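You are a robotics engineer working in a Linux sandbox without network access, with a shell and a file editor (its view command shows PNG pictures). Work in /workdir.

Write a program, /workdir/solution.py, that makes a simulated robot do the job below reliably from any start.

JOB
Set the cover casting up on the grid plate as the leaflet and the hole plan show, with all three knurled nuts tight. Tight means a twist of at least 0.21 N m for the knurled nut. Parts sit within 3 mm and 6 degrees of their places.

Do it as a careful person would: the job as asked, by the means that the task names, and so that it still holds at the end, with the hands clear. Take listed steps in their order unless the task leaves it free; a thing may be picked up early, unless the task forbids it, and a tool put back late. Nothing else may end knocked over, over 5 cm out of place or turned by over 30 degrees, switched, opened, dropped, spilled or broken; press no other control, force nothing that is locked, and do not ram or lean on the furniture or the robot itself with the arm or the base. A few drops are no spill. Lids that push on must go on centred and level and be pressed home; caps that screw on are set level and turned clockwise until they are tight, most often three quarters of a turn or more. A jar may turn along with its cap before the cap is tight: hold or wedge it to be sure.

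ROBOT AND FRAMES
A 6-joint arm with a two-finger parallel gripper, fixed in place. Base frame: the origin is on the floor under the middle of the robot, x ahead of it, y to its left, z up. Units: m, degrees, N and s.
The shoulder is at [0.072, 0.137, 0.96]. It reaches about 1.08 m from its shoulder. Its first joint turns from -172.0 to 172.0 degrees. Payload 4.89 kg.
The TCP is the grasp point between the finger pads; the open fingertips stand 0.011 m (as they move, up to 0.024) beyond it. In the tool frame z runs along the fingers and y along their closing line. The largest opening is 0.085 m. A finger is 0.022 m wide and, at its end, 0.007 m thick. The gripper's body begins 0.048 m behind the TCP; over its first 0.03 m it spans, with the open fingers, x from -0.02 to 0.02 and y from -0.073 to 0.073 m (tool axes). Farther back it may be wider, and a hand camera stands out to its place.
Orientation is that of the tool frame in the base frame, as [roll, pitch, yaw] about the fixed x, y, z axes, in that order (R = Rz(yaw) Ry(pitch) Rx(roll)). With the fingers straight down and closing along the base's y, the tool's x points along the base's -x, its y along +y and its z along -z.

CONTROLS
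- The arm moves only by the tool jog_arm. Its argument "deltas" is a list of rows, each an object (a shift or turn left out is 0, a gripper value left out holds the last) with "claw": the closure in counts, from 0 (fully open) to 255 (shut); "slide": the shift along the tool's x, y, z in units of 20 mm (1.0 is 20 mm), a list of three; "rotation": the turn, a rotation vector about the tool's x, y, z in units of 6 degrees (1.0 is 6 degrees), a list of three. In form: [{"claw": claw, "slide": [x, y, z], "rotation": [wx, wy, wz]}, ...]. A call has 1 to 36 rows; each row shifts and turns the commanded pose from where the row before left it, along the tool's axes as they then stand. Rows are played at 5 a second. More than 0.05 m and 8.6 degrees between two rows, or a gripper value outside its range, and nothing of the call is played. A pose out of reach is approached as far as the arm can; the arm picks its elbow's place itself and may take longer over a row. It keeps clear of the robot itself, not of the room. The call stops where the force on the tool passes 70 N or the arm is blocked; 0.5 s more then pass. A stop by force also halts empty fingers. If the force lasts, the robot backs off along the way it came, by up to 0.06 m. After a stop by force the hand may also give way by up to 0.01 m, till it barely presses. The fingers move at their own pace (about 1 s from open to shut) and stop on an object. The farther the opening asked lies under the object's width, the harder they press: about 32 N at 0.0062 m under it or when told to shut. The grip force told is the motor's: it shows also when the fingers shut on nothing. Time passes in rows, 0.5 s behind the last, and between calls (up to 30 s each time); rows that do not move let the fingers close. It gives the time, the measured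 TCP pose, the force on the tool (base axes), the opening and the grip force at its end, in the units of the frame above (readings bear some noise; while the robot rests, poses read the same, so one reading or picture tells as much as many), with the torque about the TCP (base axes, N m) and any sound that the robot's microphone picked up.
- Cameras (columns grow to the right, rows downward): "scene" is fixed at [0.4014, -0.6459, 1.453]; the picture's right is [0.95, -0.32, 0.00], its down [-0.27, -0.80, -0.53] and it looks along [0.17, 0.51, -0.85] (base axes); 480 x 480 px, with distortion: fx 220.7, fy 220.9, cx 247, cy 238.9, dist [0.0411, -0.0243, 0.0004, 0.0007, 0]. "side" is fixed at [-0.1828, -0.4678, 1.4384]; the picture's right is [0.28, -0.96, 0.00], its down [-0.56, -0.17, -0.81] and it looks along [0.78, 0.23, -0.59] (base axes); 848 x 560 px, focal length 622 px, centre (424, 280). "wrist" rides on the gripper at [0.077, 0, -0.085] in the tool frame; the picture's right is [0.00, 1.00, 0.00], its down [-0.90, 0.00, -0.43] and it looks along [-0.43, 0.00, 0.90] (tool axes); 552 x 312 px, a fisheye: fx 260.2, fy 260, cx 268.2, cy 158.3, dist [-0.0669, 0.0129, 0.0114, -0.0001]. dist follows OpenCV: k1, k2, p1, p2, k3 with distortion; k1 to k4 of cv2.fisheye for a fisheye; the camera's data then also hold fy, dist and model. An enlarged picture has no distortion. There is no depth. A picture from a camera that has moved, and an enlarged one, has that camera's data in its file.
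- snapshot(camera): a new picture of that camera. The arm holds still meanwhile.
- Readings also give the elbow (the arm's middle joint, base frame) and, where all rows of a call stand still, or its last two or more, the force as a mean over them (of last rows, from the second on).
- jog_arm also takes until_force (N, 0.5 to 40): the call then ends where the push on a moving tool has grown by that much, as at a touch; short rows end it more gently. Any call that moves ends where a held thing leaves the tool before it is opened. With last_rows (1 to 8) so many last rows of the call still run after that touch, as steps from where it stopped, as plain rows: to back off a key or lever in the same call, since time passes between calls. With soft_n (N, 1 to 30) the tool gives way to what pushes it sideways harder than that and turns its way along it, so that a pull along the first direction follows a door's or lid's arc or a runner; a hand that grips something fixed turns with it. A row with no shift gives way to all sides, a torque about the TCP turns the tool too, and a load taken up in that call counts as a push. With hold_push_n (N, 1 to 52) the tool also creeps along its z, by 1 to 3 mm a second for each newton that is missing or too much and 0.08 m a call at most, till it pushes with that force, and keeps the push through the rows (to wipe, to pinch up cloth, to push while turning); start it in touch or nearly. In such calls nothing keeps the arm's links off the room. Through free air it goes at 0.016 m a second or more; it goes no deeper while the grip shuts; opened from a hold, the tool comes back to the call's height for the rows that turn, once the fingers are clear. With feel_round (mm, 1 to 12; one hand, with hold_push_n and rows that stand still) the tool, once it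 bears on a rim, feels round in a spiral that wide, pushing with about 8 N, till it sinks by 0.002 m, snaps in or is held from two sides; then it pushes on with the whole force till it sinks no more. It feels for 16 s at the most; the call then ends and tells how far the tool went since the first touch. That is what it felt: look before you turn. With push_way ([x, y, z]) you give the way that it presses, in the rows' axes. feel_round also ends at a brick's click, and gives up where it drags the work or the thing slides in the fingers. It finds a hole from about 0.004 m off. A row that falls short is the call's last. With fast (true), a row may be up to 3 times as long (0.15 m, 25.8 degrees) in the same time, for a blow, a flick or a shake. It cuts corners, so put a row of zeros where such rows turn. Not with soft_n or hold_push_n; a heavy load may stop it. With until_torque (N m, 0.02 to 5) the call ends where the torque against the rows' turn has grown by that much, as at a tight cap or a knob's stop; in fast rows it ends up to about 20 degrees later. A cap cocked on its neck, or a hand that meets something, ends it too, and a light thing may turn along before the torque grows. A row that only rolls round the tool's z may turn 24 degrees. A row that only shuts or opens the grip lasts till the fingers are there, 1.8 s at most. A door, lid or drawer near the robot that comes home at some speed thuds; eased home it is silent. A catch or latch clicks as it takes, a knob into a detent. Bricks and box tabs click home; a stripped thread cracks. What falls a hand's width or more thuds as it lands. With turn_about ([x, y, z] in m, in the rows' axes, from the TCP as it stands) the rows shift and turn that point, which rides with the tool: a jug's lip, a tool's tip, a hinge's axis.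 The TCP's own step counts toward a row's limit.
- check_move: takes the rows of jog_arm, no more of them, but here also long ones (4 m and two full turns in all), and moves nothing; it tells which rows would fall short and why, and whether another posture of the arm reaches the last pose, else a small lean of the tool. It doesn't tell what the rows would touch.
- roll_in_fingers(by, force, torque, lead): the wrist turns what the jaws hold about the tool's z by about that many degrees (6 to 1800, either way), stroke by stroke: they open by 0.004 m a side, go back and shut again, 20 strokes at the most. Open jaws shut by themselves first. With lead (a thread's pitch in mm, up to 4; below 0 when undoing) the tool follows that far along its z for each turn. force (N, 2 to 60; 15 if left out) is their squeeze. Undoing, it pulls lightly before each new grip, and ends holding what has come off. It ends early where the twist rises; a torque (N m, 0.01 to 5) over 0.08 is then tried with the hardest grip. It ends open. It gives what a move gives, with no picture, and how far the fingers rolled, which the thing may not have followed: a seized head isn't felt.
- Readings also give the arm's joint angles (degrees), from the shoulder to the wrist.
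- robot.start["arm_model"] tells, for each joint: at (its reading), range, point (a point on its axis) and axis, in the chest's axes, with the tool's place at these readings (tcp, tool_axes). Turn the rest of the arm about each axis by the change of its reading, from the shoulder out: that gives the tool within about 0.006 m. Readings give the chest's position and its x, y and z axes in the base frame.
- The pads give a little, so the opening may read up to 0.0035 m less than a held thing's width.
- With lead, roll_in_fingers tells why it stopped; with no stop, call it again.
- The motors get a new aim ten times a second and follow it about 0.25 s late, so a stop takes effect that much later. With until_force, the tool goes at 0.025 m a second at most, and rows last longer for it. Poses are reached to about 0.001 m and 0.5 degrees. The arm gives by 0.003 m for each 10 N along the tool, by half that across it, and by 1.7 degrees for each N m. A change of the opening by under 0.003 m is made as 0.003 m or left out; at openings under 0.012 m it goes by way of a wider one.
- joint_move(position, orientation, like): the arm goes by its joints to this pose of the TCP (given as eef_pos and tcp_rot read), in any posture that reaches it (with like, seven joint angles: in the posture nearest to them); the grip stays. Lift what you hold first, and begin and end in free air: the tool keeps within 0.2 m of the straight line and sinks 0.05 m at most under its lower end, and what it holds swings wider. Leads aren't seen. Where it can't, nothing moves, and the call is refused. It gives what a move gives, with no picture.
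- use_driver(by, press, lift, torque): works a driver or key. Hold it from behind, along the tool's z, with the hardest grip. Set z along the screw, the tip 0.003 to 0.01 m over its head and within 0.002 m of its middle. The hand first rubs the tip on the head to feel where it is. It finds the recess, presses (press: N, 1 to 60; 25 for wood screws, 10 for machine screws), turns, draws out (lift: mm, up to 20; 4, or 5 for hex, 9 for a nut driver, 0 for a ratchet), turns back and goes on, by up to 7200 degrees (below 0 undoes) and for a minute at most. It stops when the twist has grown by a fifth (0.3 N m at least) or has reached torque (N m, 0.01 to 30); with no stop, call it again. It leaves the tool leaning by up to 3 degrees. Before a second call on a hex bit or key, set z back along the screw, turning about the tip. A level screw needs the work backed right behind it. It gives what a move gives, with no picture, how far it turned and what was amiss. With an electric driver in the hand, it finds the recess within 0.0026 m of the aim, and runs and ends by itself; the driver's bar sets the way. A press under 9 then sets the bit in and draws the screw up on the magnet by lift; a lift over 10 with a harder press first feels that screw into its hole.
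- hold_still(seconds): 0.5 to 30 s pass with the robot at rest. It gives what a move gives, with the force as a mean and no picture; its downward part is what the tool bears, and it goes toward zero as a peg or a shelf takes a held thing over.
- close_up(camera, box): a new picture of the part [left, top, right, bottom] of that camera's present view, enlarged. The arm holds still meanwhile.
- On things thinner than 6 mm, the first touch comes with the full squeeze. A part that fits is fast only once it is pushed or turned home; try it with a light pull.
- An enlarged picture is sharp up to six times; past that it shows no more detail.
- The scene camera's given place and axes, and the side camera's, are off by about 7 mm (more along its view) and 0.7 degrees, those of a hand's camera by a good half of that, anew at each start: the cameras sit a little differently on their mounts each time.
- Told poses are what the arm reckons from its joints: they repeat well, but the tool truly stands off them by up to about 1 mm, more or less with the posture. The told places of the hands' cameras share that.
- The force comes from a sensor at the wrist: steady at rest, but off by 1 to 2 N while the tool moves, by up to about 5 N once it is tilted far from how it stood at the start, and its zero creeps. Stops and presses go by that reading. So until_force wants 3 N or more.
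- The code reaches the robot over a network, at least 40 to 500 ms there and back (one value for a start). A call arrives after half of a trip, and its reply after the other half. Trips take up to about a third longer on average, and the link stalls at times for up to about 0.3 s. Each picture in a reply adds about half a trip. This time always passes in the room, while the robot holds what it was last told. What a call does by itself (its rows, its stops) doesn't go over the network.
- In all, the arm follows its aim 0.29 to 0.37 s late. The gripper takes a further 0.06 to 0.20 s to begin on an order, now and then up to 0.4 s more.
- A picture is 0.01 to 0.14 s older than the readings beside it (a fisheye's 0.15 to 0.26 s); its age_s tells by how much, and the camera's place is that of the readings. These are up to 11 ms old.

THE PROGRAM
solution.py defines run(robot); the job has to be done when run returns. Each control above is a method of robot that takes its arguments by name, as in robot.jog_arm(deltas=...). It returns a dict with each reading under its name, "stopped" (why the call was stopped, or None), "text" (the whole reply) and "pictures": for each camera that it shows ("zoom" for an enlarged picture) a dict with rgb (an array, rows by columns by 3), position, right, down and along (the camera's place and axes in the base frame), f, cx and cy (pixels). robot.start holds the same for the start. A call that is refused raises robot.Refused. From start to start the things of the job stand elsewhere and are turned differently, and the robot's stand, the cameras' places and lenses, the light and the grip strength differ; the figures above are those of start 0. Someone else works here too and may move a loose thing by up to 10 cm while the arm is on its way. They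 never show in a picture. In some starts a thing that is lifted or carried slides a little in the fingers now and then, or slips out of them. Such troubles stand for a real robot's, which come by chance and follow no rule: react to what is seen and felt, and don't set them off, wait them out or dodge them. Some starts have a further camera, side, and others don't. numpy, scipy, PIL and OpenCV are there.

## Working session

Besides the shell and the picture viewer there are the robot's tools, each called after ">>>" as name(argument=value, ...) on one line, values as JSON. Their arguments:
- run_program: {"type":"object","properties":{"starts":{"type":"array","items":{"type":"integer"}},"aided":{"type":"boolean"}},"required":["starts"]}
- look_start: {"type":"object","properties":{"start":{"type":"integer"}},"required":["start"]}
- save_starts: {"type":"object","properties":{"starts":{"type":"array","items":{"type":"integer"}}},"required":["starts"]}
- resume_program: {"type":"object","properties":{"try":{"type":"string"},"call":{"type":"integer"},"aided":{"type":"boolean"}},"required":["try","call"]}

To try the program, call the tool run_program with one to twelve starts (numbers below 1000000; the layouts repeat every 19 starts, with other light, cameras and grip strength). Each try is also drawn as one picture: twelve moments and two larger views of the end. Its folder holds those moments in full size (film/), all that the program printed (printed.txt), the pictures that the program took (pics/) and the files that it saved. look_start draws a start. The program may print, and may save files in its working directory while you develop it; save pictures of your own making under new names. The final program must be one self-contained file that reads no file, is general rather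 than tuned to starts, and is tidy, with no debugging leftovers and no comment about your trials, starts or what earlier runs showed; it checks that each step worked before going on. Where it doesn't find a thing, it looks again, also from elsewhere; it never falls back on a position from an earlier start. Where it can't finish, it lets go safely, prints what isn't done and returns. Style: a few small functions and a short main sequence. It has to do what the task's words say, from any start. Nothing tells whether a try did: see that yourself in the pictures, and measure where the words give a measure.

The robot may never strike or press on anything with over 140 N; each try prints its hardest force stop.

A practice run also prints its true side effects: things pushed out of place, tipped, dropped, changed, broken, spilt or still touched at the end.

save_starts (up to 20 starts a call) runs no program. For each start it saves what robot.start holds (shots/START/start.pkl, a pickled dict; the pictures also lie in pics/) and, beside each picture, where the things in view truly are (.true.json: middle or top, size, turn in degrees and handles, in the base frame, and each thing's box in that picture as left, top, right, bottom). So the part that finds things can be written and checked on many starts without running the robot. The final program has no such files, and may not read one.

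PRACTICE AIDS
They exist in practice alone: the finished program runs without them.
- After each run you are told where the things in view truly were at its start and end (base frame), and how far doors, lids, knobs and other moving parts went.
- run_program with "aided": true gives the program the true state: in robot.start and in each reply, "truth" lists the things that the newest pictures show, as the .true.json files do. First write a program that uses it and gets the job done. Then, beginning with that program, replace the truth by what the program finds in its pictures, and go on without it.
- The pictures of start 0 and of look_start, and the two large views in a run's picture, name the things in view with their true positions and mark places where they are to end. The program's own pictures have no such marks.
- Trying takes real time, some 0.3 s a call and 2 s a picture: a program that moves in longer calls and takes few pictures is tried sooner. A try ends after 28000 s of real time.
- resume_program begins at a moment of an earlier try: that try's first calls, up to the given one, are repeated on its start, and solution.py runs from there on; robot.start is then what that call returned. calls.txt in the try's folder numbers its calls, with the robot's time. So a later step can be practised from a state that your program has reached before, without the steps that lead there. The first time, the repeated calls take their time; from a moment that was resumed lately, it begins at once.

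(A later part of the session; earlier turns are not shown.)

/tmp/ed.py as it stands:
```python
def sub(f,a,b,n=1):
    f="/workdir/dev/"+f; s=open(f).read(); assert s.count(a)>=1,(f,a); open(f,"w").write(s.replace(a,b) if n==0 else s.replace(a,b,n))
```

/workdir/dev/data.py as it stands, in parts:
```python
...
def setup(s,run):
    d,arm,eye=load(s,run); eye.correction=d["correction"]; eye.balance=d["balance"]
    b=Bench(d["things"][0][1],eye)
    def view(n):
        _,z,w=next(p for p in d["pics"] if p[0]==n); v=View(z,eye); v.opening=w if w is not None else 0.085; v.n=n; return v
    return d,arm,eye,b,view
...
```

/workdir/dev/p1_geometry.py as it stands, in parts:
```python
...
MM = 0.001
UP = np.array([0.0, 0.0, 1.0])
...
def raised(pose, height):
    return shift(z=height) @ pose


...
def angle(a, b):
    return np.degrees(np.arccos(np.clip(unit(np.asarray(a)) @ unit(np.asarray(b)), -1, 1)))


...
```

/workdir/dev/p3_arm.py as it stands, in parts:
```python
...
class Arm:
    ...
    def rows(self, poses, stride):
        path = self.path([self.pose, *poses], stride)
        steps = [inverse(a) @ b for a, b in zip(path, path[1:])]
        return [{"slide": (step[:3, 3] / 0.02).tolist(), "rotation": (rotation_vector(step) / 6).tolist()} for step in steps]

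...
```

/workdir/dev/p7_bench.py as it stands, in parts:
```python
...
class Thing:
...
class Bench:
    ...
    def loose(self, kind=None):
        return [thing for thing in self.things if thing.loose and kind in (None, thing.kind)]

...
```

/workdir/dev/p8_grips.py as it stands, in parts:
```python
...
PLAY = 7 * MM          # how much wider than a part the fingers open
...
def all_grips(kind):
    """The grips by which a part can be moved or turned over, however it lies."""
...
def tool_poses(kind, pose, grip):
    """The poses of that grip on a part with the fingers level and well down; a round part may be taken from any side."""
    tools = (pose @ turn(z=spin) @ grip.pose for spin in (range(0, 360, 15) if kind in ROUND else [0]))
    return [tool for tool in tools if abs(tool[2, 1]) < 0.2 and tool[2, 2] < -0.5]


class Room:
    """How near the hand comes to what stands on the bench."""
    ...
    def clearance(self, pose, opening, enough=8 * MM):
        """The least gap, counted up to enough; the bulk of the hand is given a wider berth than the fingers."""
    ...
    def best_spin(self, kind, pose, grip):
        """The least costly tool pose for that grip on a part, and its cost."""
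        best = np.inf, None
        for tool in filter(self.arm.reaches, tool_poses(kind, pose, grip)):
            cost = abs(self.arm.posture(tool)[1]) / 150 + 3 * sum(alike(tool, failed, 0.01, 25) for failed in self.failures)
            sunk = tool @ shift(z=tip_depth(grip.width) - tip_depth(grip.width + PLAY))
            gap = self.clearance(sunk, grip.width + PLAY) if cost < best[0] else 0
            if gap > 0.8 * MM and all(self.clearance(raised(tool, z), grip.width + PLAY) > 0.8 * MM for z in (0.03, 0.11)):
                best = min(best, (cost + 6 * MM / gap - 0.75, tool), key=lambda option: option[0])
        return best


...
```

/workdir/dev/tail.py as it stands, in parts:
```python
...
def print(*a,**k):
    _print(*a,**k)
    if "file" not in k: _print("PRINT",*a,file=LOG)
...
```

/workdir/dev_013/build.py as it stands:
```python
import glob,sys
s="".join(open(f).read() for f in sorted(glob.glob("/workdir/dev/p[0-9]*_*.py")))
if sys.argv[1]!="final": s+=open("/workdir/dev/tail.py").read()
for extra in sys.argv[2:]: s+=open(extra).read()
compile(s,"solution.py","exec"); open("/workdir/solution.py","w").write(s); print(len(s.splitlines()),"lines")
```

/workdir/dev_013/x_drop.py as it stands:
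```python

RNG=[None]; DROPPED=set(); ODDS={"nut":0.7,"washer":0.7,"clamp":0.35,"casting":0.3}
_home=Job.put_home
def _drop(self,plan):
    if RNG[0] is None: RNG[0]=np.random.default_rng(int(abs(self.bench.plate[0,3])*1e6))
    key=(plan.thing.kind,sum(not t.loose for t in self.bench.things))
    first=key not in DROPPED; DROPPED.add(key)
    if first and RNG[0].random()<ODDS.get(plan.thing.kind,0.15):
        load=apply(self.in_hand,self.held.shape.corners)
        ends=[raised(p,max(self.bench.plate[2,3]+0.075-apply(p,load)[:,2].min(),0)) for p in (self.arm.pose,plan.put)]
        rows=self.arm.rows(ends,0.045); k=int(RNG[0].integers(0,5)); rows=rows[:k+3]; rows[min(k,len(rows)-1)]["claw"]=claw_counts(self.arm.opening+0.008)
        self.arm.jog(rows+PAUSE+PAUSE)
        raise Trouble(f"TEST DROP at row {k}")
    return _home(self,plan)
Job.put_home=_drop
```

View /workdir/v/a.jpg

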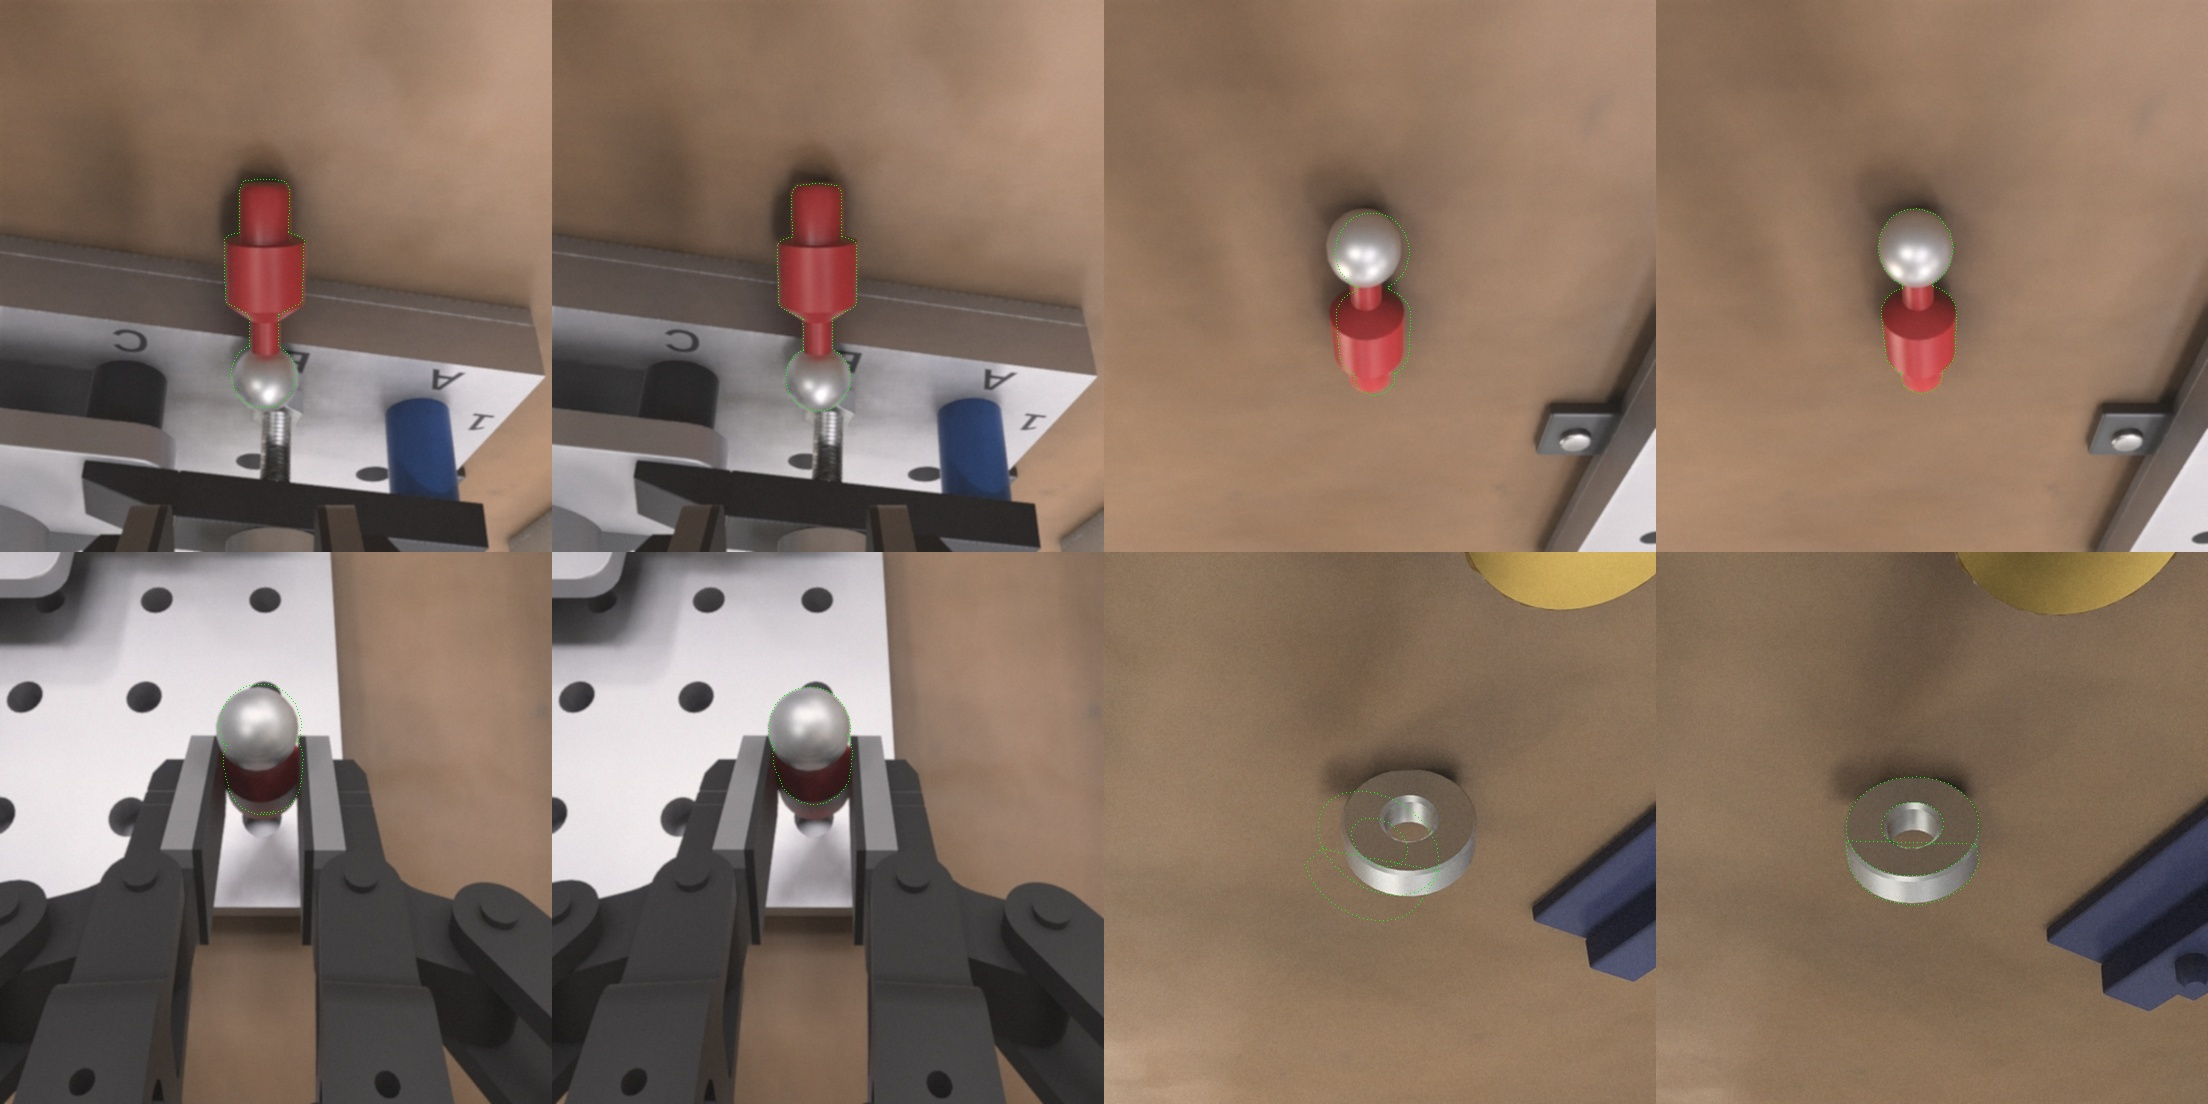

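```bash
cd /workdir/dev; python3 - <<'E'
exec(open("/tmp/ed.py").read())
sub("p8_grips.py",'''            if gap > 0.8 * MM and all(self.clearance(raised(tool, z), grip.width + PLAY) > 0.8 * MM for z in (0.03, 0.11)):
''','''            way_down = (self.clearance(raised(tool, z * MM), grip.width + PLAY) for z in (2, 4, 30, 110))
            if gap > 0.8 * MM and all(gap > 0.8 * MM for gap in way_down):
''')
sub("x_drop.py","rows=self.arm.rows(ends,0.045); k=int(RNG[0].integers(0,5))","rows=self.arm.rows(ends,0.025); k=int(RNG[0].integers(0,10))")
sub("x_drop.py","*1e6))","*1e6)+1)")
sub("x_drop.py",'ODDS={"nut":0.7,"washer":0.7,"clamp":0.35,"casting":0.3}','ODDS={"nut":0.25,"washer":0.25,"clamp":0.25,"casting":0.3}')
sub("x_drop.py","ODDS.get(plan.thing.kind,0.15)","ODDS.get(plan.thing.kind,0.18)")
E
cat > /tmp/w6.py <<'E'
exec(open("data.py").read())
d,arm,eye,b,view=setup(12,"017"); f=[f for f in d["fits"] if f[0]==15][0]
b.things=[Thing(*t) for t in f[9]]; t=b.loose("ball")[0]; t.pose=f[6]; room=Room(arm,b,without=t)
for g in all_grips("ball"):
    for tool in tool_poses("ball",t.pose,g):
        if np.linalg.norm(tool[:2,3]-[0.561,-0.181])<0.004 and abs(angle(tool[:3,2],-UP)-35)<3: print(tool[:3,3].round(4),[round(room.clearance(raised(tool,z*MM),g.width+PLAY)*1000,1) for z in (0,2,4,6,8,10,14,30)])
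E
python3 /tmp/w6.py; python3 build.py dev x_drop.py
```

```text
[ 0.5631 -0.1824  0.7714] [np.float64(0.0), np.float64(0.0), np.float64(0.0), np.float64(1.0), np.float64(2.7), np.float64(4.3), np.float64(7.7), 8.0]
[ 0.5619 -0.1813  0.7739] [np.float64(0.0), np.float64(0.7), np.float64(2.3), np.float64(4.0), np.float64(5.7), np.float64(7.3), 8.0, 8.0]
[ 0.5631 -0.1824  0.7714] [-1000.0, -1000.0, -1000.0, -1000.0, -1000.0, -1000.0, -1000.0, -1000.0]
[ 0.5619 -0.1813  0.7739] [-1000.0, -1000.0, -1000.0, -1000.0, -1000.0, -1000.0, -1000.0, -1000.0]
[ 0.561  -0.181   0.7698] [np.float64(2.4), np.float64(1.8), np.float64(0.7), np.float64(1.0), np.float64(2.7), np.float64(4.3), np.float64(7.7), 8.0]
[ 0.5598 -0.1799  0.7722] [np.float64(2.9), np.float64(1.9), np.float64(2.4), np.float64(4.0), np.float64(5.7), np.float64(7.3), 8.0, 8.0]
[ 0.561  -0.181   0.7698] [-1000.0, -1000.0, -1000.0, -1000.0, -1000.0, -1000.0, -1000.0, -1000.0]
[ 0.5598 -0.1799  0.7722] [-1000.0, -1000.0, -1000.0, -1000.0, -1000.0, -1000.0, -1000.0, -1000.0]
1488 lines
```

>>> run_program(starts=[1,3,4,6,7,8,10,11,13,14,15,17])

```text
start 1: the program ran to its end; ended at 1074 s after 348 calls; force stops 0; side effects: fx heel1 on the floor; picture: runs/018_start1/film.png
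truly, at the start (base frame, m): rest button middle [0.779, -0.25, 0.756], turned -61.0 degrees; rest button middle [0.785, -0.353, 0.756], turned 72.0 degrees; rest button middle [0.914, -0.194, 0.756], turned -136.0 degrees; bullet dowel middle [0.891, 0.015, 0.763], turned -44.0 degrees; bullet dowel middle [0.675, -0.038, 0.763], turned -51.0 degrees; heel post middle [0.877, -0.181, 0.749], turned -133.0 degrees; heel post middle [0.662, -0.109, 0.764], turned 68.0 degrees; heel post middle [0.979, -0.093, 0.764], turned -66.0 degrees; probe ball post middle [0.754, -0.391, 0.766], turned -65.0 degrees; cover casting middle [0.412, -0.465, 0.756], turned -112.0 degrees; strap clamp middle [0.324, -0.387, 0.746], turned -132.0 degrees; thick washer middle [0.255, -0.46, 0.755], turned -135.0 degrees; strap clamp middle [0.516, -0.176, 0.746], turned 15.0 degrees; thick washer middle [0.29, -0.495, 0.755], turned -135.0 degrees; strap clamp middle [0.404, -0.272, 0.746], turned 30.0 degrees; thick washer middle [0.325, -0.53, 0.755], turned -135.0 degrees
truly, at the end (base frame, m): rest button middle [0.52, -0.294, 0.766], turned 179.0 degrees; rest button middle [0.604, -0.322, 0.766], turned 148.0 degrees; rest button middle [0.576, -0.237, 0.766], turned -105.0 degrees; bullet dowel middle [0.548, -0.321, 0.773], turned -75.0 degrees; bullet dowel middle [0.633, -0.294, 0.773], turned -82.0 degrees; heel post middle [0.463, -0.349, 0.774], turned 180.0 degrees; heel post middle [0.657, -0.027, 0.009], turned 47.0 degrees; heel post middle [0.633, -0.18, 0.774], turned -60.0 degrees; probe ball post middle [0.754, -0.391, 0.766], turned -65.0 degrees; cover casting middle [0.412, -0.465, 0.756], turned -112.0 degrees; strap clamp middle [0.324, -0.387, 0.746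], turned -132.0 degrees; thick washer middle [0.255, -0.46, 0.755], turned -135.0 degrees; strap clamp middle [0.516, -0.176, 0.746], turned 15.0 degrees; thick washer middle [0.29, -0.495, 0.755], turned -135.0 degrees; strap clamp middle [0.404, -0.272, 0.746], turned 30.0 degrees; thick washer middle [0.325, -0.53, 0.755], turned -135.0 degrees
button for D3: TEST DROP at row 9
dowel for E2: TEST DROP at row 8
dowel for E2: stopped in row 6: the held thing left the tool; the commanded pose is now the measured one
heel for A1: TEST DROP at row 6
heel for A1: stopped in row 13: the held thing left the tool; the commanded pose is now the measured one
heel for D5: no heel was found
heel for D5: no heel was found
heel for D5: no heel was found
heel for D5: no heel was found
heel for D5: no heel was found
heel for D5: no heel was found
heel for D5: no heel was found
Stopped: the heel could not be set at D5. Not done: heel at D5, casting at D2, clamp at B1, clamp at F1, clamp at D4, washer at B1, washer at F1, washer at D4, nut at B1, nut at F1, nut at D4, ball at G5

start 3: the program ran to its end; ended at 1477 s after 447 calls; force stops 0; side effects: none; picture: runs/018_start3/film.png
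truly, at the start (base frame, m): rest button middle [0.792, -0.288, 0.75], turned 45.0 degrees; rest button middle [0.935, -0.207, 0.756], turned -30.0 degrees; rest button middle [0.854, -0.322, 0.756], turned -117.0 degrees; bullet dowel middle [0.975, -0.152, 0.763], turned 125.0 degrees; bullet dowel middle [0.765, -0.394, 0.763], turned -111.0 degrees; heel post middle [0.633, -0.161, 0.764], turned 8.0 degrees; heel post middle [0.92, -0.249, 0.764], turned -163.0 degrees; heel post middle [0.665, -0.082, 0.764], turned -49.0 degrees; probe ball post middle [0.863, -0.25, 0.766], turned -51.0 degrees; cover casting middle [0.503, -0.605, 0.756], turned 102.0 degrees; strap clamp middle [0.444, -0.33, 0.746], turned -91.0 degrees; thick washer middle [0.29, -0.495, 0.755], turned -135.0 degrees; strap clamp middle [0.42, -0.452, 0.746], turned 0.0 degrees; thick washer middle [0.325, -0.53, 0.755], turned -135.0 degrees; strap clamp middle [0.507, -0.235, 0.746], turned 153.0 degrees; thick washer middle [0.361, -0.566, 0.755], turned -135.0 degrees
truly, at the end (base frame, m): rest button middle [0.64, -0.357, 0.766], turned -135.0 degrees; rest button middle [0.555, -0.328, 0.766], turned -90.0 degrees; rest button middle [0.612, -0.272, 0.766], turned -72.0 degrees; bullet dowel middle [0.669, -0.329, 0.773], turned 118.0 degrees; bullet dowel middle [0.583, -0.356, 0.773], turned -112.0 degrees; heel post middle [0.668, -0.216, 0.774], turned 69.0 degrees; heel post middle [0.697, -0.414, 0.774], turned -178.0 degrees; heel post middle [0.499, -0.385, 0.774], turned -166.0 degrees; probe ball post middle [0.612, -0.498, 0.776], turned -64.0 degrees; cover casting middle [0.613, -0.328, 0.798], turned -135.0 degrees; strap clamp middle [0.642, -0.243, 0.798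], turned 45.0 degrees; thick washer middle [0.527, -0.357, 0.807], turned 135.0 degrees; strap clamp middle [0.67, -0.387, 0.798], turned -45.0 degrees; thick washer middle [0.669, -0.386, 0.807], turned -66.0 degrees; strap clamp middle [0.527, -0.358, 0.798], turned -135.0 degrees; thick washer middle [0.641, -0.244, 0.807], turned -45.0 degrees
dowel for C3: it slipped from the fingers
clamp for B1: TEST DROP at row 0
clamp for D4: TEST DROP at row 2
washer for F1: TEST DROP at row 1
nut for D4: TEST DROP at row 4
ball for G5: the ball is not in the fingers as it was
The casting is set up and its three nuts are tight.

start 4: the program ran to its end; ended at 1617 s after 457 calls; force stops 0; side effects: none; picture: runs/018_start4/film.png
truly, at the start (base frame, m): rest button middle [0.981, -0.163, 0.756], turned 29.0 degrees; rest button middle [0.632, -0.061, 0.756], turned -160.0 degrees; rest button middle [0.725, -0.009, 0.756], turned -151.0 degrees; bullet dowel middle [0.717, -0.077, 0.763], turned 160.0 degrees; bullet dowel middle [0.853, -0.293, 0.763], turned 98.0 degrees; heel post middle [0.695, -0.159, 0.764], turned 20.0 degrees; heel post middle [0.925, -0.23, 0.764], turned 33.0 degrees; heel post middle [0.904, 0.004, 0.764], turned -10.0 degrees; probe ball post middle [0.556, -0.272, 0.766], turned -31.0 degrees; cover casting middle [0.535, -0.586, 0.756], turned 31.0 degrees; strap clamp middle [0.407, -0.438, 0.746], turned 41.0 degrees; thick washer middle [0.29, -0.495, 0.755], turned -135.0 degrees; strap clamp middle [0.262, -0.636, 0.746], turned 54.0 degrees; thick washer middle [0.325, -0.53, 0.755], turned -135.0 degrees; strap clamp middle [0.447, -0.489, 0.746], turned -146.0 degrees; thick washer middle [0.361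, -0.566, 0.755], turned -135.0 degrees
truly, at the end (base frame, m): rest button middle [0.555, -0.329, 0.766], turned -60.0 degrees; rest button middle [0.612, -0.272, 0.766], turned -130.0 degrees; rest button middle [0.64, -0.357, 0.766], turned 43.0 degrees; bullet dowel middle [0.668, -0.328, 0.773], turned 130.0 degrees; bullet dowel middle [0.584, -0.357, 0.773], turned -75.0 degrees; heel post middle [0.697, -0.413, 0.774], turned -61.0 degrees; heel post middle [0.499, -0.385, 0.774], turned 63.0 degrees; heel post middle [0.669, -0.216, 0.774], turned 35.0 degrees; probe ball post middle [0.612, -0.498, 0.776], turned -46.0 degrees; cover casting middle [0.612, -0.328, 0.798], turned -135.0 degrees; strap clamp middle [0.526, -0.358, 0.798], turned -135.0 degrees; thick washer middle [0.668, -0.385, 0.807], turned -114.0 degrees; strap clamp middle [0.642, -0.242, 0.798], turned 45.0 degrees; thick washer middle [0.527, -0.357, 0.807], turned 135.0 degrees; strap clamp middle [0.67, -0.386, 0.798], turned -45.0 degrees; thick washer middle [0.64, -0.244, 0.807], turned -45.0 degrees
button for C1: TEST DROP at row 9
dowel for C3: TEST DROP at row 1
heel for A1: TEST DROP at row 9
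clamp for F1: TEST DROP at row 2
clamp for D4: TEST DROP at row 0
washer for D4: TEST DROP at row 6
nut for B1: TEST DROP at row 2
The casting is set up and its three nuts are tight.

start 6: the program ran to its end; ended at 456 s after 138 calls; force stops 0; side effects: none; picture: runs/018_start6/film.png
truly, at the start (base frame, m): rest button middle [0.691, -0.272, 0.756], turned 70.0 degrees; rest button middle [0.729, -0.222, 0.756], turned -48.0 degrees; rest button middle [1.102, -0.063, 0.756], turned -64.0 degrees; bullet dowel middle [1.048, -0.33, 0.763], turned -116.0 degrees; bullet dowel middle [1.048, -0.222, 0.763], turned -177.0 degrees; heel post middle [0.83, -0.068, 0.764], turned 155.0 degrees; heel post middle [0.906, 0.02, 0.764], turned -56.0 degrees; heel post middle [0.825, -0.144, 0.764], turned 49.0 degrees; probe ball post middle [0.597, -0.283, 0.766], turned -154.0 degrees; cover casting middle [0.669, -0.59, 0.756], turned 6.0 degrees; strap clamp middle [0.52, -0.34, 0.746], turned -136.0 degrees; thick washer middle [0.432, -0.495, 0.755], turned -135.0 degrees; strap clamp middle [0.404, -0.659, 0.746], turned -26.0 degrees; thick washer middle [0.467, -0.53, 0.755], turned -135.0 degrees; strap clamp middle [0.513, -0.726, 0.746], turned 72.0 degrees; thick washer middle [0.502, -0.565, 0.755], turned -135.0 degrees
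truly, at the end (base frame, m): rest button middle [0.666, -0.308, 0.75], turned -60.0 degrees; rest button middle [0.688, -0.279, 0.75], turned -32.0 degrees; rest button middle [0.753, -0.272, 0.766], turned -109.0 degrees; bullet dowel middle [1.048, -0.33, 0.763], turned -116.0 degrees; bullet dowel middle [1.048, -0.222, 0.763], turned -177.0 degrees; heel post middle [0.83, -0.068, 0.764], turned 155.0 degrees; heel post middle [0.906, 0.02, 0.764], turned -56.0 degrees; heel post middle [0.825, -0.144, 0.764], turned 49.0 degrees; probe ball post middle [0.96, -0.42, 0.766], turned -139.0 degrees; cover casting middle [0.669, -0.59, 0.756], turned 6.0 degrees; strap clamp middle [0.52, -0.34, 0.746], turned -136.0 degrees; thick washer middle [0.432, -0.495, 0.755], turned -135.0 degrees; strap clamp middle [0.404, -0.659, 0.746], turned -26.0 degrees; thick washer middle [0.467, -0.53, 0.755], turned -135.0 degrees; strap clamp middle [0.513, -0.726, 0.746], turned 72.0 degrees; thick washer middle [0.502, -0.565, 0.755], turned -135.0 degrees
button for C1: stopped in row 5: the held thing left the tool; the commanded pose is now the measured one
button for E1: there is no room to grip the button
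button for E1: there is no room to grip the button
button for E1: there is no room to grip the button
button for E1: there is no room to grip the button
button for E1: there is no room to grip the button
button for E1: there is no room to grip the button
button for E1: there is no room to grip the button
Stopped: the button could not be set at E1. Not done: button at E1, button at D3, dowel at C3, dowel at E2, heel at A1, heel at G1, heel at D5, casting at D2, clamp at B1, clamp at F1, clamp at D4, washer at B1, washer at F1, washer at D4, nut at B1, nut at F1, nut at D4, ball at G5

start 7: the program ran to its end; ended at 1556 s after 446 calls; force stops 0; side effects: none; picture: runs/018_start7/film.png
truly, at the start (base frame, m): rest button middle [0.58, -0.18, 0.756], turned -168.0 degrees; rest button middle [0.482, -0.209, 0.756], turned 146.0 degrees; rest button middle [0.61, -0.138, 0.756], turned 22.0 degrees; bullet dowel middle [0.887, -0.244, 0.763], turned -91.0 degrees; bullet dowel middle [0.739, 0.049, 0.763], turned -108.0 degrees; heel post middle [0.765, -0.359, 0.764], turned 3.0 degrees; heel post middle [0.798, -0.472, 0.764], turned -149.0 degrees; heel post middle [0.653, -0.182, 0.764], turned 114.0 degrees; probe ball post middle [0.732, -0.417, 0.766], turned -31.0 degrees; cover casting middle [0.296, -0.749, 0.756], turned -5.0 degrees; strap clamp middle [0.375, -0.309, 0.746], turned 67.0 degrees; thick washer middle [0.219, -0.495, 0.755], turned -135.0 degrees; strap clamp middle [0.21, -0.63, 0.746], turned 168.0 degrees; thick washer middle [0.255, -0.53, 0.755], turned -135.0 degrees; strap clamp middle [0.466, -0.608, 0.746], turned -79.0 degrees; thick washer middle [0.29, -0.566, 0.755], turned -135.0 degrees
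truly, at the end (base frame, m): rest button middle [0.484, -0.329, 0.766], turned 132.0 degrees; rest button middle [0.569, -0.357, 0.766], turned 48.0 degrees; rest button middle [0.541, -0.273, 0.766], turned 66.0 degrees; bullet dowel middle [0.598, -0.329, 0.773], turned -105.0 degrees; bullet dowel middle [0.513, -0.358, 0.773], turned -153.0 degrees; heel post middle [0.598, -0.216, 0.774], turned 72.0 degrees; heel post middle [0.428, -0.385, 0.774], turned -148.0 degrees; heel post middle [0.626, -0.414, 0.774], turned 29.0 degrees; probe ball post middle [0.541, -0.498, 0.776], turned -46.0 degrees; cover casting middle [0.541, -0.329, 0.798], turned -135.0 degrees; strap clamp middle [0.599, -0.387, 0.798], turned -45.0 degrees; thick washer middle [0.456, -0.358, 0.807], turned 135.0 degrees; strap clamp middle [0.456, -0.358, 0.798], turned -135.0 degrees; thick washer middle [0.597, -0.385, 0.807], turned 142.0 degrees; strap clamp middle [0.571, -0.243, 0.798], turned 45.0 degrees; thick washer middle [0.569, -0.244, 0.807], turned -59.0 degrees
button for C1: it slipped from the fingers
button for D3: TEST DROP at row 3
heel for A1: TEST DROP at row 0
heel for D5: TEST DROP at row 2
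washer for F1: TEST DROP at row 4
The casting is set up and its three nuts are tight.

start 8: the program ran to its end; ended at 1667 s after 561 calls; force stops 0; side effects: fx nut0 on the floor; picture: runs/018_start8/film.png
truly, at the start (base frame, m): rest button middle [0.731, 0.145, 0.756], turned -146.0 degrees; rest button middle [0.7, -0.019, 0.75], turned 30.0 degrees; rest button middle [0.786, -0.272, 0.756], turned 36.0 degrees; bullet dowel middle [0.883, 0.112, 0.763], turned -171.0 degrees; bullet dowel middle [0.954, -0.054, 0.763], turned 84.0 degrees; heel post middle [0.902, -0.146, 0.764], turned 20.0 degrees; heel post middle [0.611, -0.056, 0.764], turned 146.0 degrees; heel post middle [1.016, 0.085, 0.764], turned -63.0 degrees; probe ball post middle [0.728, -0.083, 0.749], turned -155.0 degrees; cover casting middle [0.504, -0.436, 0.756], turned -122.0 degrees; strap clamp middle [0.203, -0.497, 0.746], turned -155.0 degrees; thick washer middle [0.29, -0.353, 0.755], turned -135.0 degrees; strap clamp middle [0.422, -0.216, 0.746], turned -52.0 degrees; thick washer middle [0.325, -0.389, 0.755], turned -135.0 degrees; strap clamp middle [0.53, -0.103, 0.746], turned -84.0 degrees; thick washer middle [0.361, -0.424, 0.755], turned -135.0 degrees
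truly, at the end (base frame, m): rest button middle [0.612, -0.131, 0.766], turned -132.0 degrees; rest button middle [0.64, -0.215, 0.766], turned -17.0 degrees; rest button middle [0.555, -0.187, 0.766], turned -138.0 degrees; bullet dowel middle [0.668, -0.188, 0.774], turned 86.0 degrees; bullet dowel middle [0.583, -0.216, 0.773], turned -31.0 degrees; heel post middle [0.668, -0.074, 0.774], turned 76.0 degrees; heel post middle [0.499, -0.244, 0.774], turned -165.0 degrees; heel post middle [0.697, -0.272, 0.774], turned 12.0 degrees; probe ball post middle [0.728, -0.083, 0.749], turned -155.0 degrees; cover casting middle [0.613, -0.188, 0.798], turned -135.0 degrees; strap clamp middle [0.67, -0.245, 0.798], turned -45.0 degrees; thick washer middle [0.669, -0.244, 0.808], turned 23.0 degrees; strap clamp middle [0.642, -0.101, 0.798], turned 45.0 degrees; thick washer middle [0.64, -0.102, 0.807], turned -45.0 degrees; strap clamp middle [0.526, -0.216, 0.798], turned -135.0 degrees; thick washer middle [0.528, -0.215, 0.807], turned -124.0 degrees
button for C1: stopped in row 7: the held thing left the tool; the commanded pose is now the measured one
button for E1: TEST DROP at row 9
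dowel for C3: it slipped from the fingers
dowel for C3: TEST DROP at row 2
dowel for E2: TEST DROP at row 8
heel for A1: TEST DROP at row 1
casting for D2: TEST DROP at row 2
washer for B1: stopped in row 20: the held thing left the tool; the commanded pose is now the measured one
washer for F1: TEST DROP at row 7
nut for D4: TEST DROP at row 2
nut for D4: no nut was found
nut for D4: no nut was found
nut for D4: no nut was found
nut for D4: no nut was found
nut for D4: no nut was found
nut for D4: no nut was found
Stopped: the nut could not be set at D4. Not done: nut at D4, ball at G5

start 10: the program ran to its end; ended at 1491 s after 416 calls; force stops 0; side effects: none; picture: runs/018_start10/film.png
truly, at the start (base frame, m): rest button middle [0.989, -0.141, 0.756], turned -88.0 degrees; rest button middle [0.801, -0.233, 0.756], turned -70.0 degrees; rest button middle [0.878, -0.331, 0.756], turned -30.0 degrees; bullet dowel middle [0.853, 0.009, 0.763], turned 65.0 degrees; bullet dowel middle [0.896, -0.017, 0.763], turned 53.0 degrees; heel post middle [0.841, -0.266, 0.764], turned -149.0 degrees; heel post middle [0.632, -0.175, 0.764], turned 143.0 degrees; heel post middle [0.51, -0.262, 0.764], turned 107.0 degrees; probe ball post middle [0.764, -0.404, 0.766], turned 105.0 degrees; cover casting middle [0.47, -0.648, 0.756], turned 150.0 degrees; strap clamp middle [0.396, -0.385, 0.746], turned -120.0 degrees; thick washer middle [0.29, -0.495, 0.755], turned -135.0 degrees; strap clamp middle [0.44, -0.487, 0.746], turned 34.0 degrees; thick washer middle [0.325, -0.53, 0.755], turned -135.0 degrees; strap clamp middle [0.202, -0.494, 0.746], turned -134.0 degrees; thick washer middle [0.361, -0.566, 0.755], turned -135.0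 degrees
truly, at the end (base frame, m): rest button middle [0.555, -0.329, 0.766], turned -178.0 degrees; rest button middle [0.64, -0.357, 0.766], turned 165.0 degrees; rest button middle [0.612, -0.272, 0.766], turned 16.0 degrees; bullet dowel middle [0.584, -0.357, 0.773], turned 4.0 degrees; bullet dowel middle [0.668, -0.329, 0.773], turned 23.0 degrees; heel post middle [0.696, -0.414, 0.774], turned 32.0 degrees; heel post middle [0.668, -0.216, 0.774], turned -158.0 degrees; heel post middle [0.499, -0.385, 0.774], turned 31.0 degrees; probe ball post middle [0.612, -0.499, 0.776], turned 105.0 degrees; cover casting middle [0.613, -0.329, 0.798], turned -135.0 degrees; strap clamp middle [0.642, -0.242, 0.798], turned 45.0 degrees; thick washer middle [0.668, -0.386, 0.807], turned -56.0 degrees; strap clamp middle [0.669, -0.387, 0.798], turned -45.0 degrees; thick washer middle [0.526, -0.357, 0.807], turned 135.0 degrees; strap clamp middle [0.526, -0.358, 0.798], turned -135.0 degrees; thick washer middle [0.64, -0.243, 0.807], turned -45.0 degrees
button for C1: TEST DROP at row 0
button for D3: TEST DROP at row 5
button for D3: no clear way was found
button for D3: no clear way was found
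heel for D5: TEST DROP at row 4
washer for D4: TEST DROP at row 5
The casting is set up and its three nuts are tight.

start 11: the program ran to its end; ended at 1716 s after 506 calls; force stops 0; side effects: none; picture: runs/018_start11/film.png
truly, at the start (base frame, m): rest button middle [0.937, -0.219, 0.756], turned -43.0 degrees; rest button middle [0.668, -0.117, 0.756], turned 17.0 degrees; rest button middle [0.893, -0.24, 0.756], turned 112.0 degrees; bullet dowel middle [0.784, 0.059, 0.763], turned 69.0 degrees; bullet dowel middle [0.697, -0.083, 0.763], turned -92.0 degrees; heel post middle [0.965, -0.261, 0.764], turned 14.0 degrees; heel post middle [0.999, -0.197, 0.764], turned 60.0 degrees; heel post middle [0.872, -0.378, 0.764], turned 122.0 degrees; probe ball post middle [0.83, 0.033, 0.766], turned 177.0 degrees; cover casting middle [0.582, -0.483, 0.756], turned -17.0 degrees; strap clamp middle [0.495, -0.242, 0.746], turned 29.0 degrees; thick washer middle [0.36, -0.424, 0.755], turned -132.0 degrees; strap clamp middle [0.305, -0.399, 0.746], turned 24.0 degrees; thick washer middle [0.396, -0.459, 0.755], turned -135.0 degrees; strap clamp middle [0.53, -0.595, 0.746], turned -35.0 degrees; thick washer middle [0.432, -0.495, 0.755], turned -135.0 degrees
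truly, at the end (base frame, m): rest button middle [0.711, -0.286, 0.766], turned 32.0 degrees; rest button middle [0.682, -0.201, 0.766], turned 31.0 degrees; rest button middle [0.626, -0.258, 0.766], turned 82.0 degrees; bullet dowel middle [0.654, -0.286, 0.773], turned 40.0 degrees; bullet dowel middle [0.739, -0.258, 0.773], turned -122.0 degrees; heel post middle [0.767, -0.343, 0.774], turned 59.0 degrees; heel post middle [0.739, -0.145, 0.774], turned 105.0 degrees; heel post middle [0.569, -0.315, 0.774], turned 0.0 degrees; probe ball post middle [0.682, -0.428, 0.776], turned 148.0 degrees; cover casting middle [0.683, -0.258, 0.798], turned -136.0 degrees; strap clamp middle [0.596, -0.287, 0.798], turned -135.0 degrees; thick washer middle [0.738, -0.314, 0.807], turned -10.0 degrees; strap clamp middle [0.741, -0.316, 0.798], turned -45.0 degrees; thick washer middle [0.598, -0.286, 0.807], turned -45.0 degrees; strap clamp middle [0.712, -0.171, 0.798], turned 45.0 degrees; thick washer middle [0.711, -0.174, 0.807], turned -51.0 degrees
button for E1: TEST DROP at row 0
heel for G1: TEST DROP at row 3
heel for G1: stopped in row 6: the held thing left the tool; the commanded pose is now the measured one
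clamp for B1: TEST DROP at row 2
washer for D4: TEST DROP at row 3
nut for F1: TEST DROP at row 7
nut for D4: TEST DROP at row 7
The casting is set up and its three nuts are tight.

start 13: the program ran to its end; ended at 1526 s after 441 calls; force stops 0; side effects: none; picture: runs/018_start13/film.png
truly, at the start (base frame, m): rest button middle [0.837, 0.334, 0.756], turned -1.0 degrees; rest button middle [0.637, -0.093, 0.756], turned 114.0 degrees; rest button middle [0.709, 0.296, 0.756], turned -78.0 degrees; bullet dowel middle [0.798, 0.33, 0.763], turned -177.0 degrees; bullet dowel middle [0.716, 0.388, 0.763], turned -171.0 degrees; heel post middle [0.57, 0.119, 0.764], turned -92.0 degrees; heel post middle [0.881, 0.159, 0.764], turned 46.0 degrees; heel post middle [0.71, 0.104, 0.764], turned -116.0 degrees; probe ball post middle [0.602, -0.033, 0.766], turned 38.0 degrees; cover casting middle [0.828, -0.342, 0.756], turned -120.0 degrees; strap clamp middle [0.591, -0.329, 0.746], turned 127.0 degrees; thick washer middle [0.605, -0.445, 0.755], turned -90.0 degrees; strap clamp middle [0.698, -0.33, 0.746], turned 122.0 degrees; thick washer middle [0.655, -0.445, 0.755], turned -90.0 degrees; strap clamp middle [0.738, -0.574, 0.746], turned -87.0 degrees; thick washer middle [0.705, -0.445, 0.755], turned -90.0 degrees
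truly, at the end (base frame, m): rest button middle [0.755, -0.1, 0.766], turned 99.0 degrees; rest button middle [0.675, -0.14, 0.766], turned -154.0 degrees; bullet dowel middle [0.755, -0.06, 0.773], turned 152.0 degrees; bullet dowel middle [0.715, -0.14, 0.774], turned 173.0 degrees; heel post middle [0.835, -0.1, 0.774], turned 133.0 degrees; heel post middle [0.675, 0.02, 0.774], turned -29.0 degrees; heel post middle [0.675, -0.22, 0.774], turned 170.0 degrees; probe ball post middle [0.835, -0.22, 0.776], turned 23.0 degrees; cover casting middle [0.716, -0.1, 0.798], turned -90.0 degrees; strap clamp middle [0.675, -0.019, 0.798], turned 90.0 degrees; thick washer middle [0.795, -0.1, 0.807], turned -44.0 degrees; strap clamp middle [0.796, -0.1, 0.798], turned 0.0 degrees; thick washer middle [0.675, -0.18, 0.807], turned -179.0 degrees; strap clamp middle [0.675, -0.182, 0.798], turned -90.0 degrees; thick washer middle [0.675, -0.02, 0.807], turned 180.0 degrees; knurled nut middle [0.675, -0.18, 0.82], turned 117.0 degrees
heel for A1: TEST DROP at row 4
heel for D5: TEST DROP at row 5
casting for D2: TEST DROP at row 0
clamp for B1: TEST DROP at row 0
washer for D4: TEST DROP at row 8
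The casting is set up and its three nuts are tight.

start 14: the program ran to its end; ended at 1444 s after 371 calls; force stops 0; side effects: none; picture: runs/018_start14/film.png
truly, at the start (base frame, m): rest button middle [0.971, -0.168, 0.756], turned 100.0 degrees; rest button middle [0.724, 0.069, 0.756], turned -97.0 degrees; rest button middle [0.88, -0.184, 0.756], turned -2.0 degrees; bullet dowel middle [0.767, -0.122, 0.763], turned -180.0 degrees; bullet dowel middle [0.536, -0.19, 0.763], turned -71.0 degrees; heel post middle [0.906, 0.028, 0.764], turned 118.0 degrees; heel post middle [0.65, -0.078, 0.764], turned 87.0 degrees; heel post middle [0.836, -0.237, 0.764], turned -124.0 degrees; probe ball post middle [0.658, -0.022, 0.766], turned 26.0 degrees; cover casting middle [0.491, -0.48, 0.756], turned -163.0 degrees; strap clamp middle [0.204, -0.558, 0.746], turned 163.0 degrees; thick washer middle [0.29, -0.424, 0.755], turned -135.0 degrees; strap clamp middle [0.444, -0.246, 0.746], turned 90.0 degrees; thick washer middle [0.325, -0.46, 0.755], turned -135.0 degrees; strap clamp middle [0.366, -0.664, 0.746], turned 100.0 degrees; thick washer middle [0.361, -0.495, 0.755], turned -135.0 degrees
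truly, at the end (base frame, m): rest button middle [0.64, -0.286, 0.766], turned 70.0 degrees; rest button middle [0.612, -0.201, 0.766], turned -82.0 degrees; rest button middle [0.556, -0.258, 0.766], turned 29.0 degrees; bullet dowel middle [0.583, -0.287, 0.773], turned 105.0 degrees; bullet dowel middle [0.668, -0.259, 0.773], turned -87.0 degrees; heel post middle [0.668, -0.145, 0.774], turned 149.0 degrees; heel post middle [0.696, -0.343, 0.774], turned -49.0 degrees; heel post middle [0.498, -0.315, 0.774], turned 116.0 degrees; probe ball post middle [0.612, -0.428, 0.776], turned -4.0 degrees; cover casting middle [0.611, -0.259, 0.798], turned -135.0 degrees; strap clamp middle [0.669, -0.316, 0.798], turned -45.0 degrees; thick washer middle [0.668, -0.315, 0.807], turned -135.0 degrees; strap clamp middle [0.642, -0.172, 0.798], turned 45.0 degrees; thick washer middle [0.527, -0.287, 0.807], turned 135.0 degrees; strap clamp middle [0.526, -0.288, 0.798], turned -135.0 degrees; thick washer middle [0.64, -0.174, 0.807], turned -45.0 degrees
heel for G1: TEST DROP at row 7
clamp for B1: TEST DROP at row 0
nut for B1: TEST DROP at row 1
The casting is set up and its three nuts are tight.

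start 15: the program ran to its end; ended at 907 s after 322 calls; force stops 0; side effects: none; picture: runs/018_start15/film.png
truly, at the start (base frame, m): rest button middle [0.986, -0.012, 0.756], turned -9.0 degrees; rest button middle [0.759, -0.241, 0.756], turned 13.0 degrees; rest button middle [0.906, -0.335, 0.756], turned 67.0 degrees; bullet dowel middle [0.806, -0.26, 0.763], turned -98.0 degrees; bullet dowel middle [1.036, -0.179, 0.763], turned 62.0 degrees; heel post middle [0.9, -0.063, 0.764], turned -74.0 degrees; heel post middle [0.731, -0.192, 0.749], turned 139.0 degrees; heel post middle [0.593, -0.23, 0.764], turned -17.0 degrees; probe ball post middle [0.987, -0.265, 0.766], turned -95.0 degrees; cover casting middle [0.515, -0.632, 0.756], turned -161.0 degrees; strap clamp middle [0.517, -0.297, 0.746], turned 52.0 degrees; thick washer middle [0.325, -0.53, 0.755], turned -135.0 degrees; strap clamp middle [0.394, -0.466, 0.746], turned -124.0 degrees; thick washer middle [0.361, -0.566, 0.755], turned -135.0 degrees; strap clamp middle [0.276, -0.619, 0.746], turned 141.0 degrees; thick washer middle [0.396, -0.601, 0.755], turned -135.0 degrees
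truly, at the end (base frame, m): rest button middle [0.591, -0.363, 0.766], turned -99.0 degrees; rest button middle [0.676, -0.392, 0.766], turned -77.0 degrees; rest button middle [0.647, -0.307, 0.766], turned 98.0 degrees; bullet dowel middle [0.704, -0.364, 0.774], turned -114.0 degrees; bullet dowel middle [0.619, -0.392, 0.773], turned 77.0 degrees; heel post middle [0.534, -0.42, 0.774], turned -163.0 degrees; heel post middle [0.732, -0.449, 0.774], turned 46.0 degrees; heel post middle [0.704, -0.251, 0.774], turned 43.0 degrees; probe ball post middle [0.987, -0.265, 0.766], turned -95.0 degrees; cover casting middle [0.648, -0.364, 0.798], turned -135.0 degrees; strap clamp middle [0.571, -0.319, 0.751], turned 53.0 degrees; thick washer middle [0.325, -0.53, 0.755], turned -135.0 degrees; strap clamp middle [0.561, -0.394, 0.798], turned -135.0 degrees; thick washer middle [0.361, -0.566, 0.755], turned -135.0 degrees; strap clamp middle [0.677, -0.278, 0.798], turned 45.0 degrees; thick washer middle [0.396, -0.601, 0.755], turned -135.0 degrees
clamp for D4: TEST DROP at row 6
clamp for D4: there is no room to grip the clamp
clamp for D4: there is no room to grip the clamp
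clamp for D4: the clamp is not where it was
clamp for D4: the clamp is not where it was
clamp for D4: the clamp is not where it was
clamp for D4: the clamp is not where it was
Stopped: the clamp could not be set at D4. Not done: clamp at D4, washer at B1, washer at F1, washer at D4, nut at B1, nut at F1, nut at D4, ball at G5

start 17: the program ran to its end; ended at 1222 s after 330 calls; force stops 0; side effects: none; picture: runs/018_start17/film.png
truly, at the start (base frame, m): rest button middle [0.985, -0.181, 0.756], turned 15.0 degrees; rest button middle [0.883, -0.321, 0.756], turned 62.0 degrees; rest button middle [0.863, -0.24, 0.756], turned -146.0 degrees; bullet dowel middle [0.732, -0.029, 0.763], turned 51.0 degrees; bullet dowel middle [0.805, -0.19, 0.763], turned -94.0 degrees; heel post middle [0.555, -0.169, 0.764], turned -117.0 degrees; heel post middle [0.664, -0.124, 0.764], turned 80.0 degrees; heel post middle [0.723, -0.438, 0.764], turned 100.0 degrees; probe ball post middle [0.92, -0.247, 0.766], turned -144.0 degrees; cover casting middle [0.523, -0.566, 0.756], turned -152.0 degrees; strap clamp middle [0.371, -0.347, 0.746], turned -147.0 degrees; thick washer middle [0.325, -0.46, 0.755], turned -135.0 degrees; strap clamp middle [0.501, -0.244, 0.746], turned -137.0 degrees; thick washer middle [0.361, -0.495, 0.755], turned -135.0 degrees; strap clamp middle [0.419, -0.424, 0.746], turned -174.0 degrees; thick washer middle [0.396, -0.53, 0.755], turned -135.0 degrees
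truly, at the end (base frame, m): rest button middle [0.675, -0.322, 0.766], turned -14.0 degrees; rest button middle [0.647, -0.237, 0.766], turned 107.0 degrees; rest button middle [0.59, -0.294, 0.766], turned -71.0 degrees; bullet dowel middle [0.704, -0.294, 0.773], turned 22.0 degrees; bullet dowel middle [0.619, -0.322, 0.773], turned -123.0 degrees; heel post middle [0.704, -0.18, 0.774], turned -57.0 degrees; heel post middle [0.534, -0.35, 0.774], turned -11.0 degrees; heel post middle [0.732, -0.378, 0.774], turned 99.0 degrees; probe ball post middle [0.647, -0.463, 0.776], turned -159.0 degrees; cover casting middle [0.647, -0.294, 0.798], turned -135.0 degrees; strap clamp middle [0.706, -0.351, 0.798], turned -45.0 degrees; thick washer middle [0.704, -0.35, 0.807], turned -135.0 degrees; strap clamp middle [0.561, -0.323, 0.798], turned -135.0 degrees; thick washer middle [0.562, -0.322, 0.807], turned 136.0 degrees; strap clamp middle [0.677, -0.207, 0.798], turned 45.0 degrees; thick washer middle [0.676, -0.209, 0.807], turned -46.0 degrees
washer for B1: TEST DROP at row 1
The casting is set up and its three nuts are tight.
```

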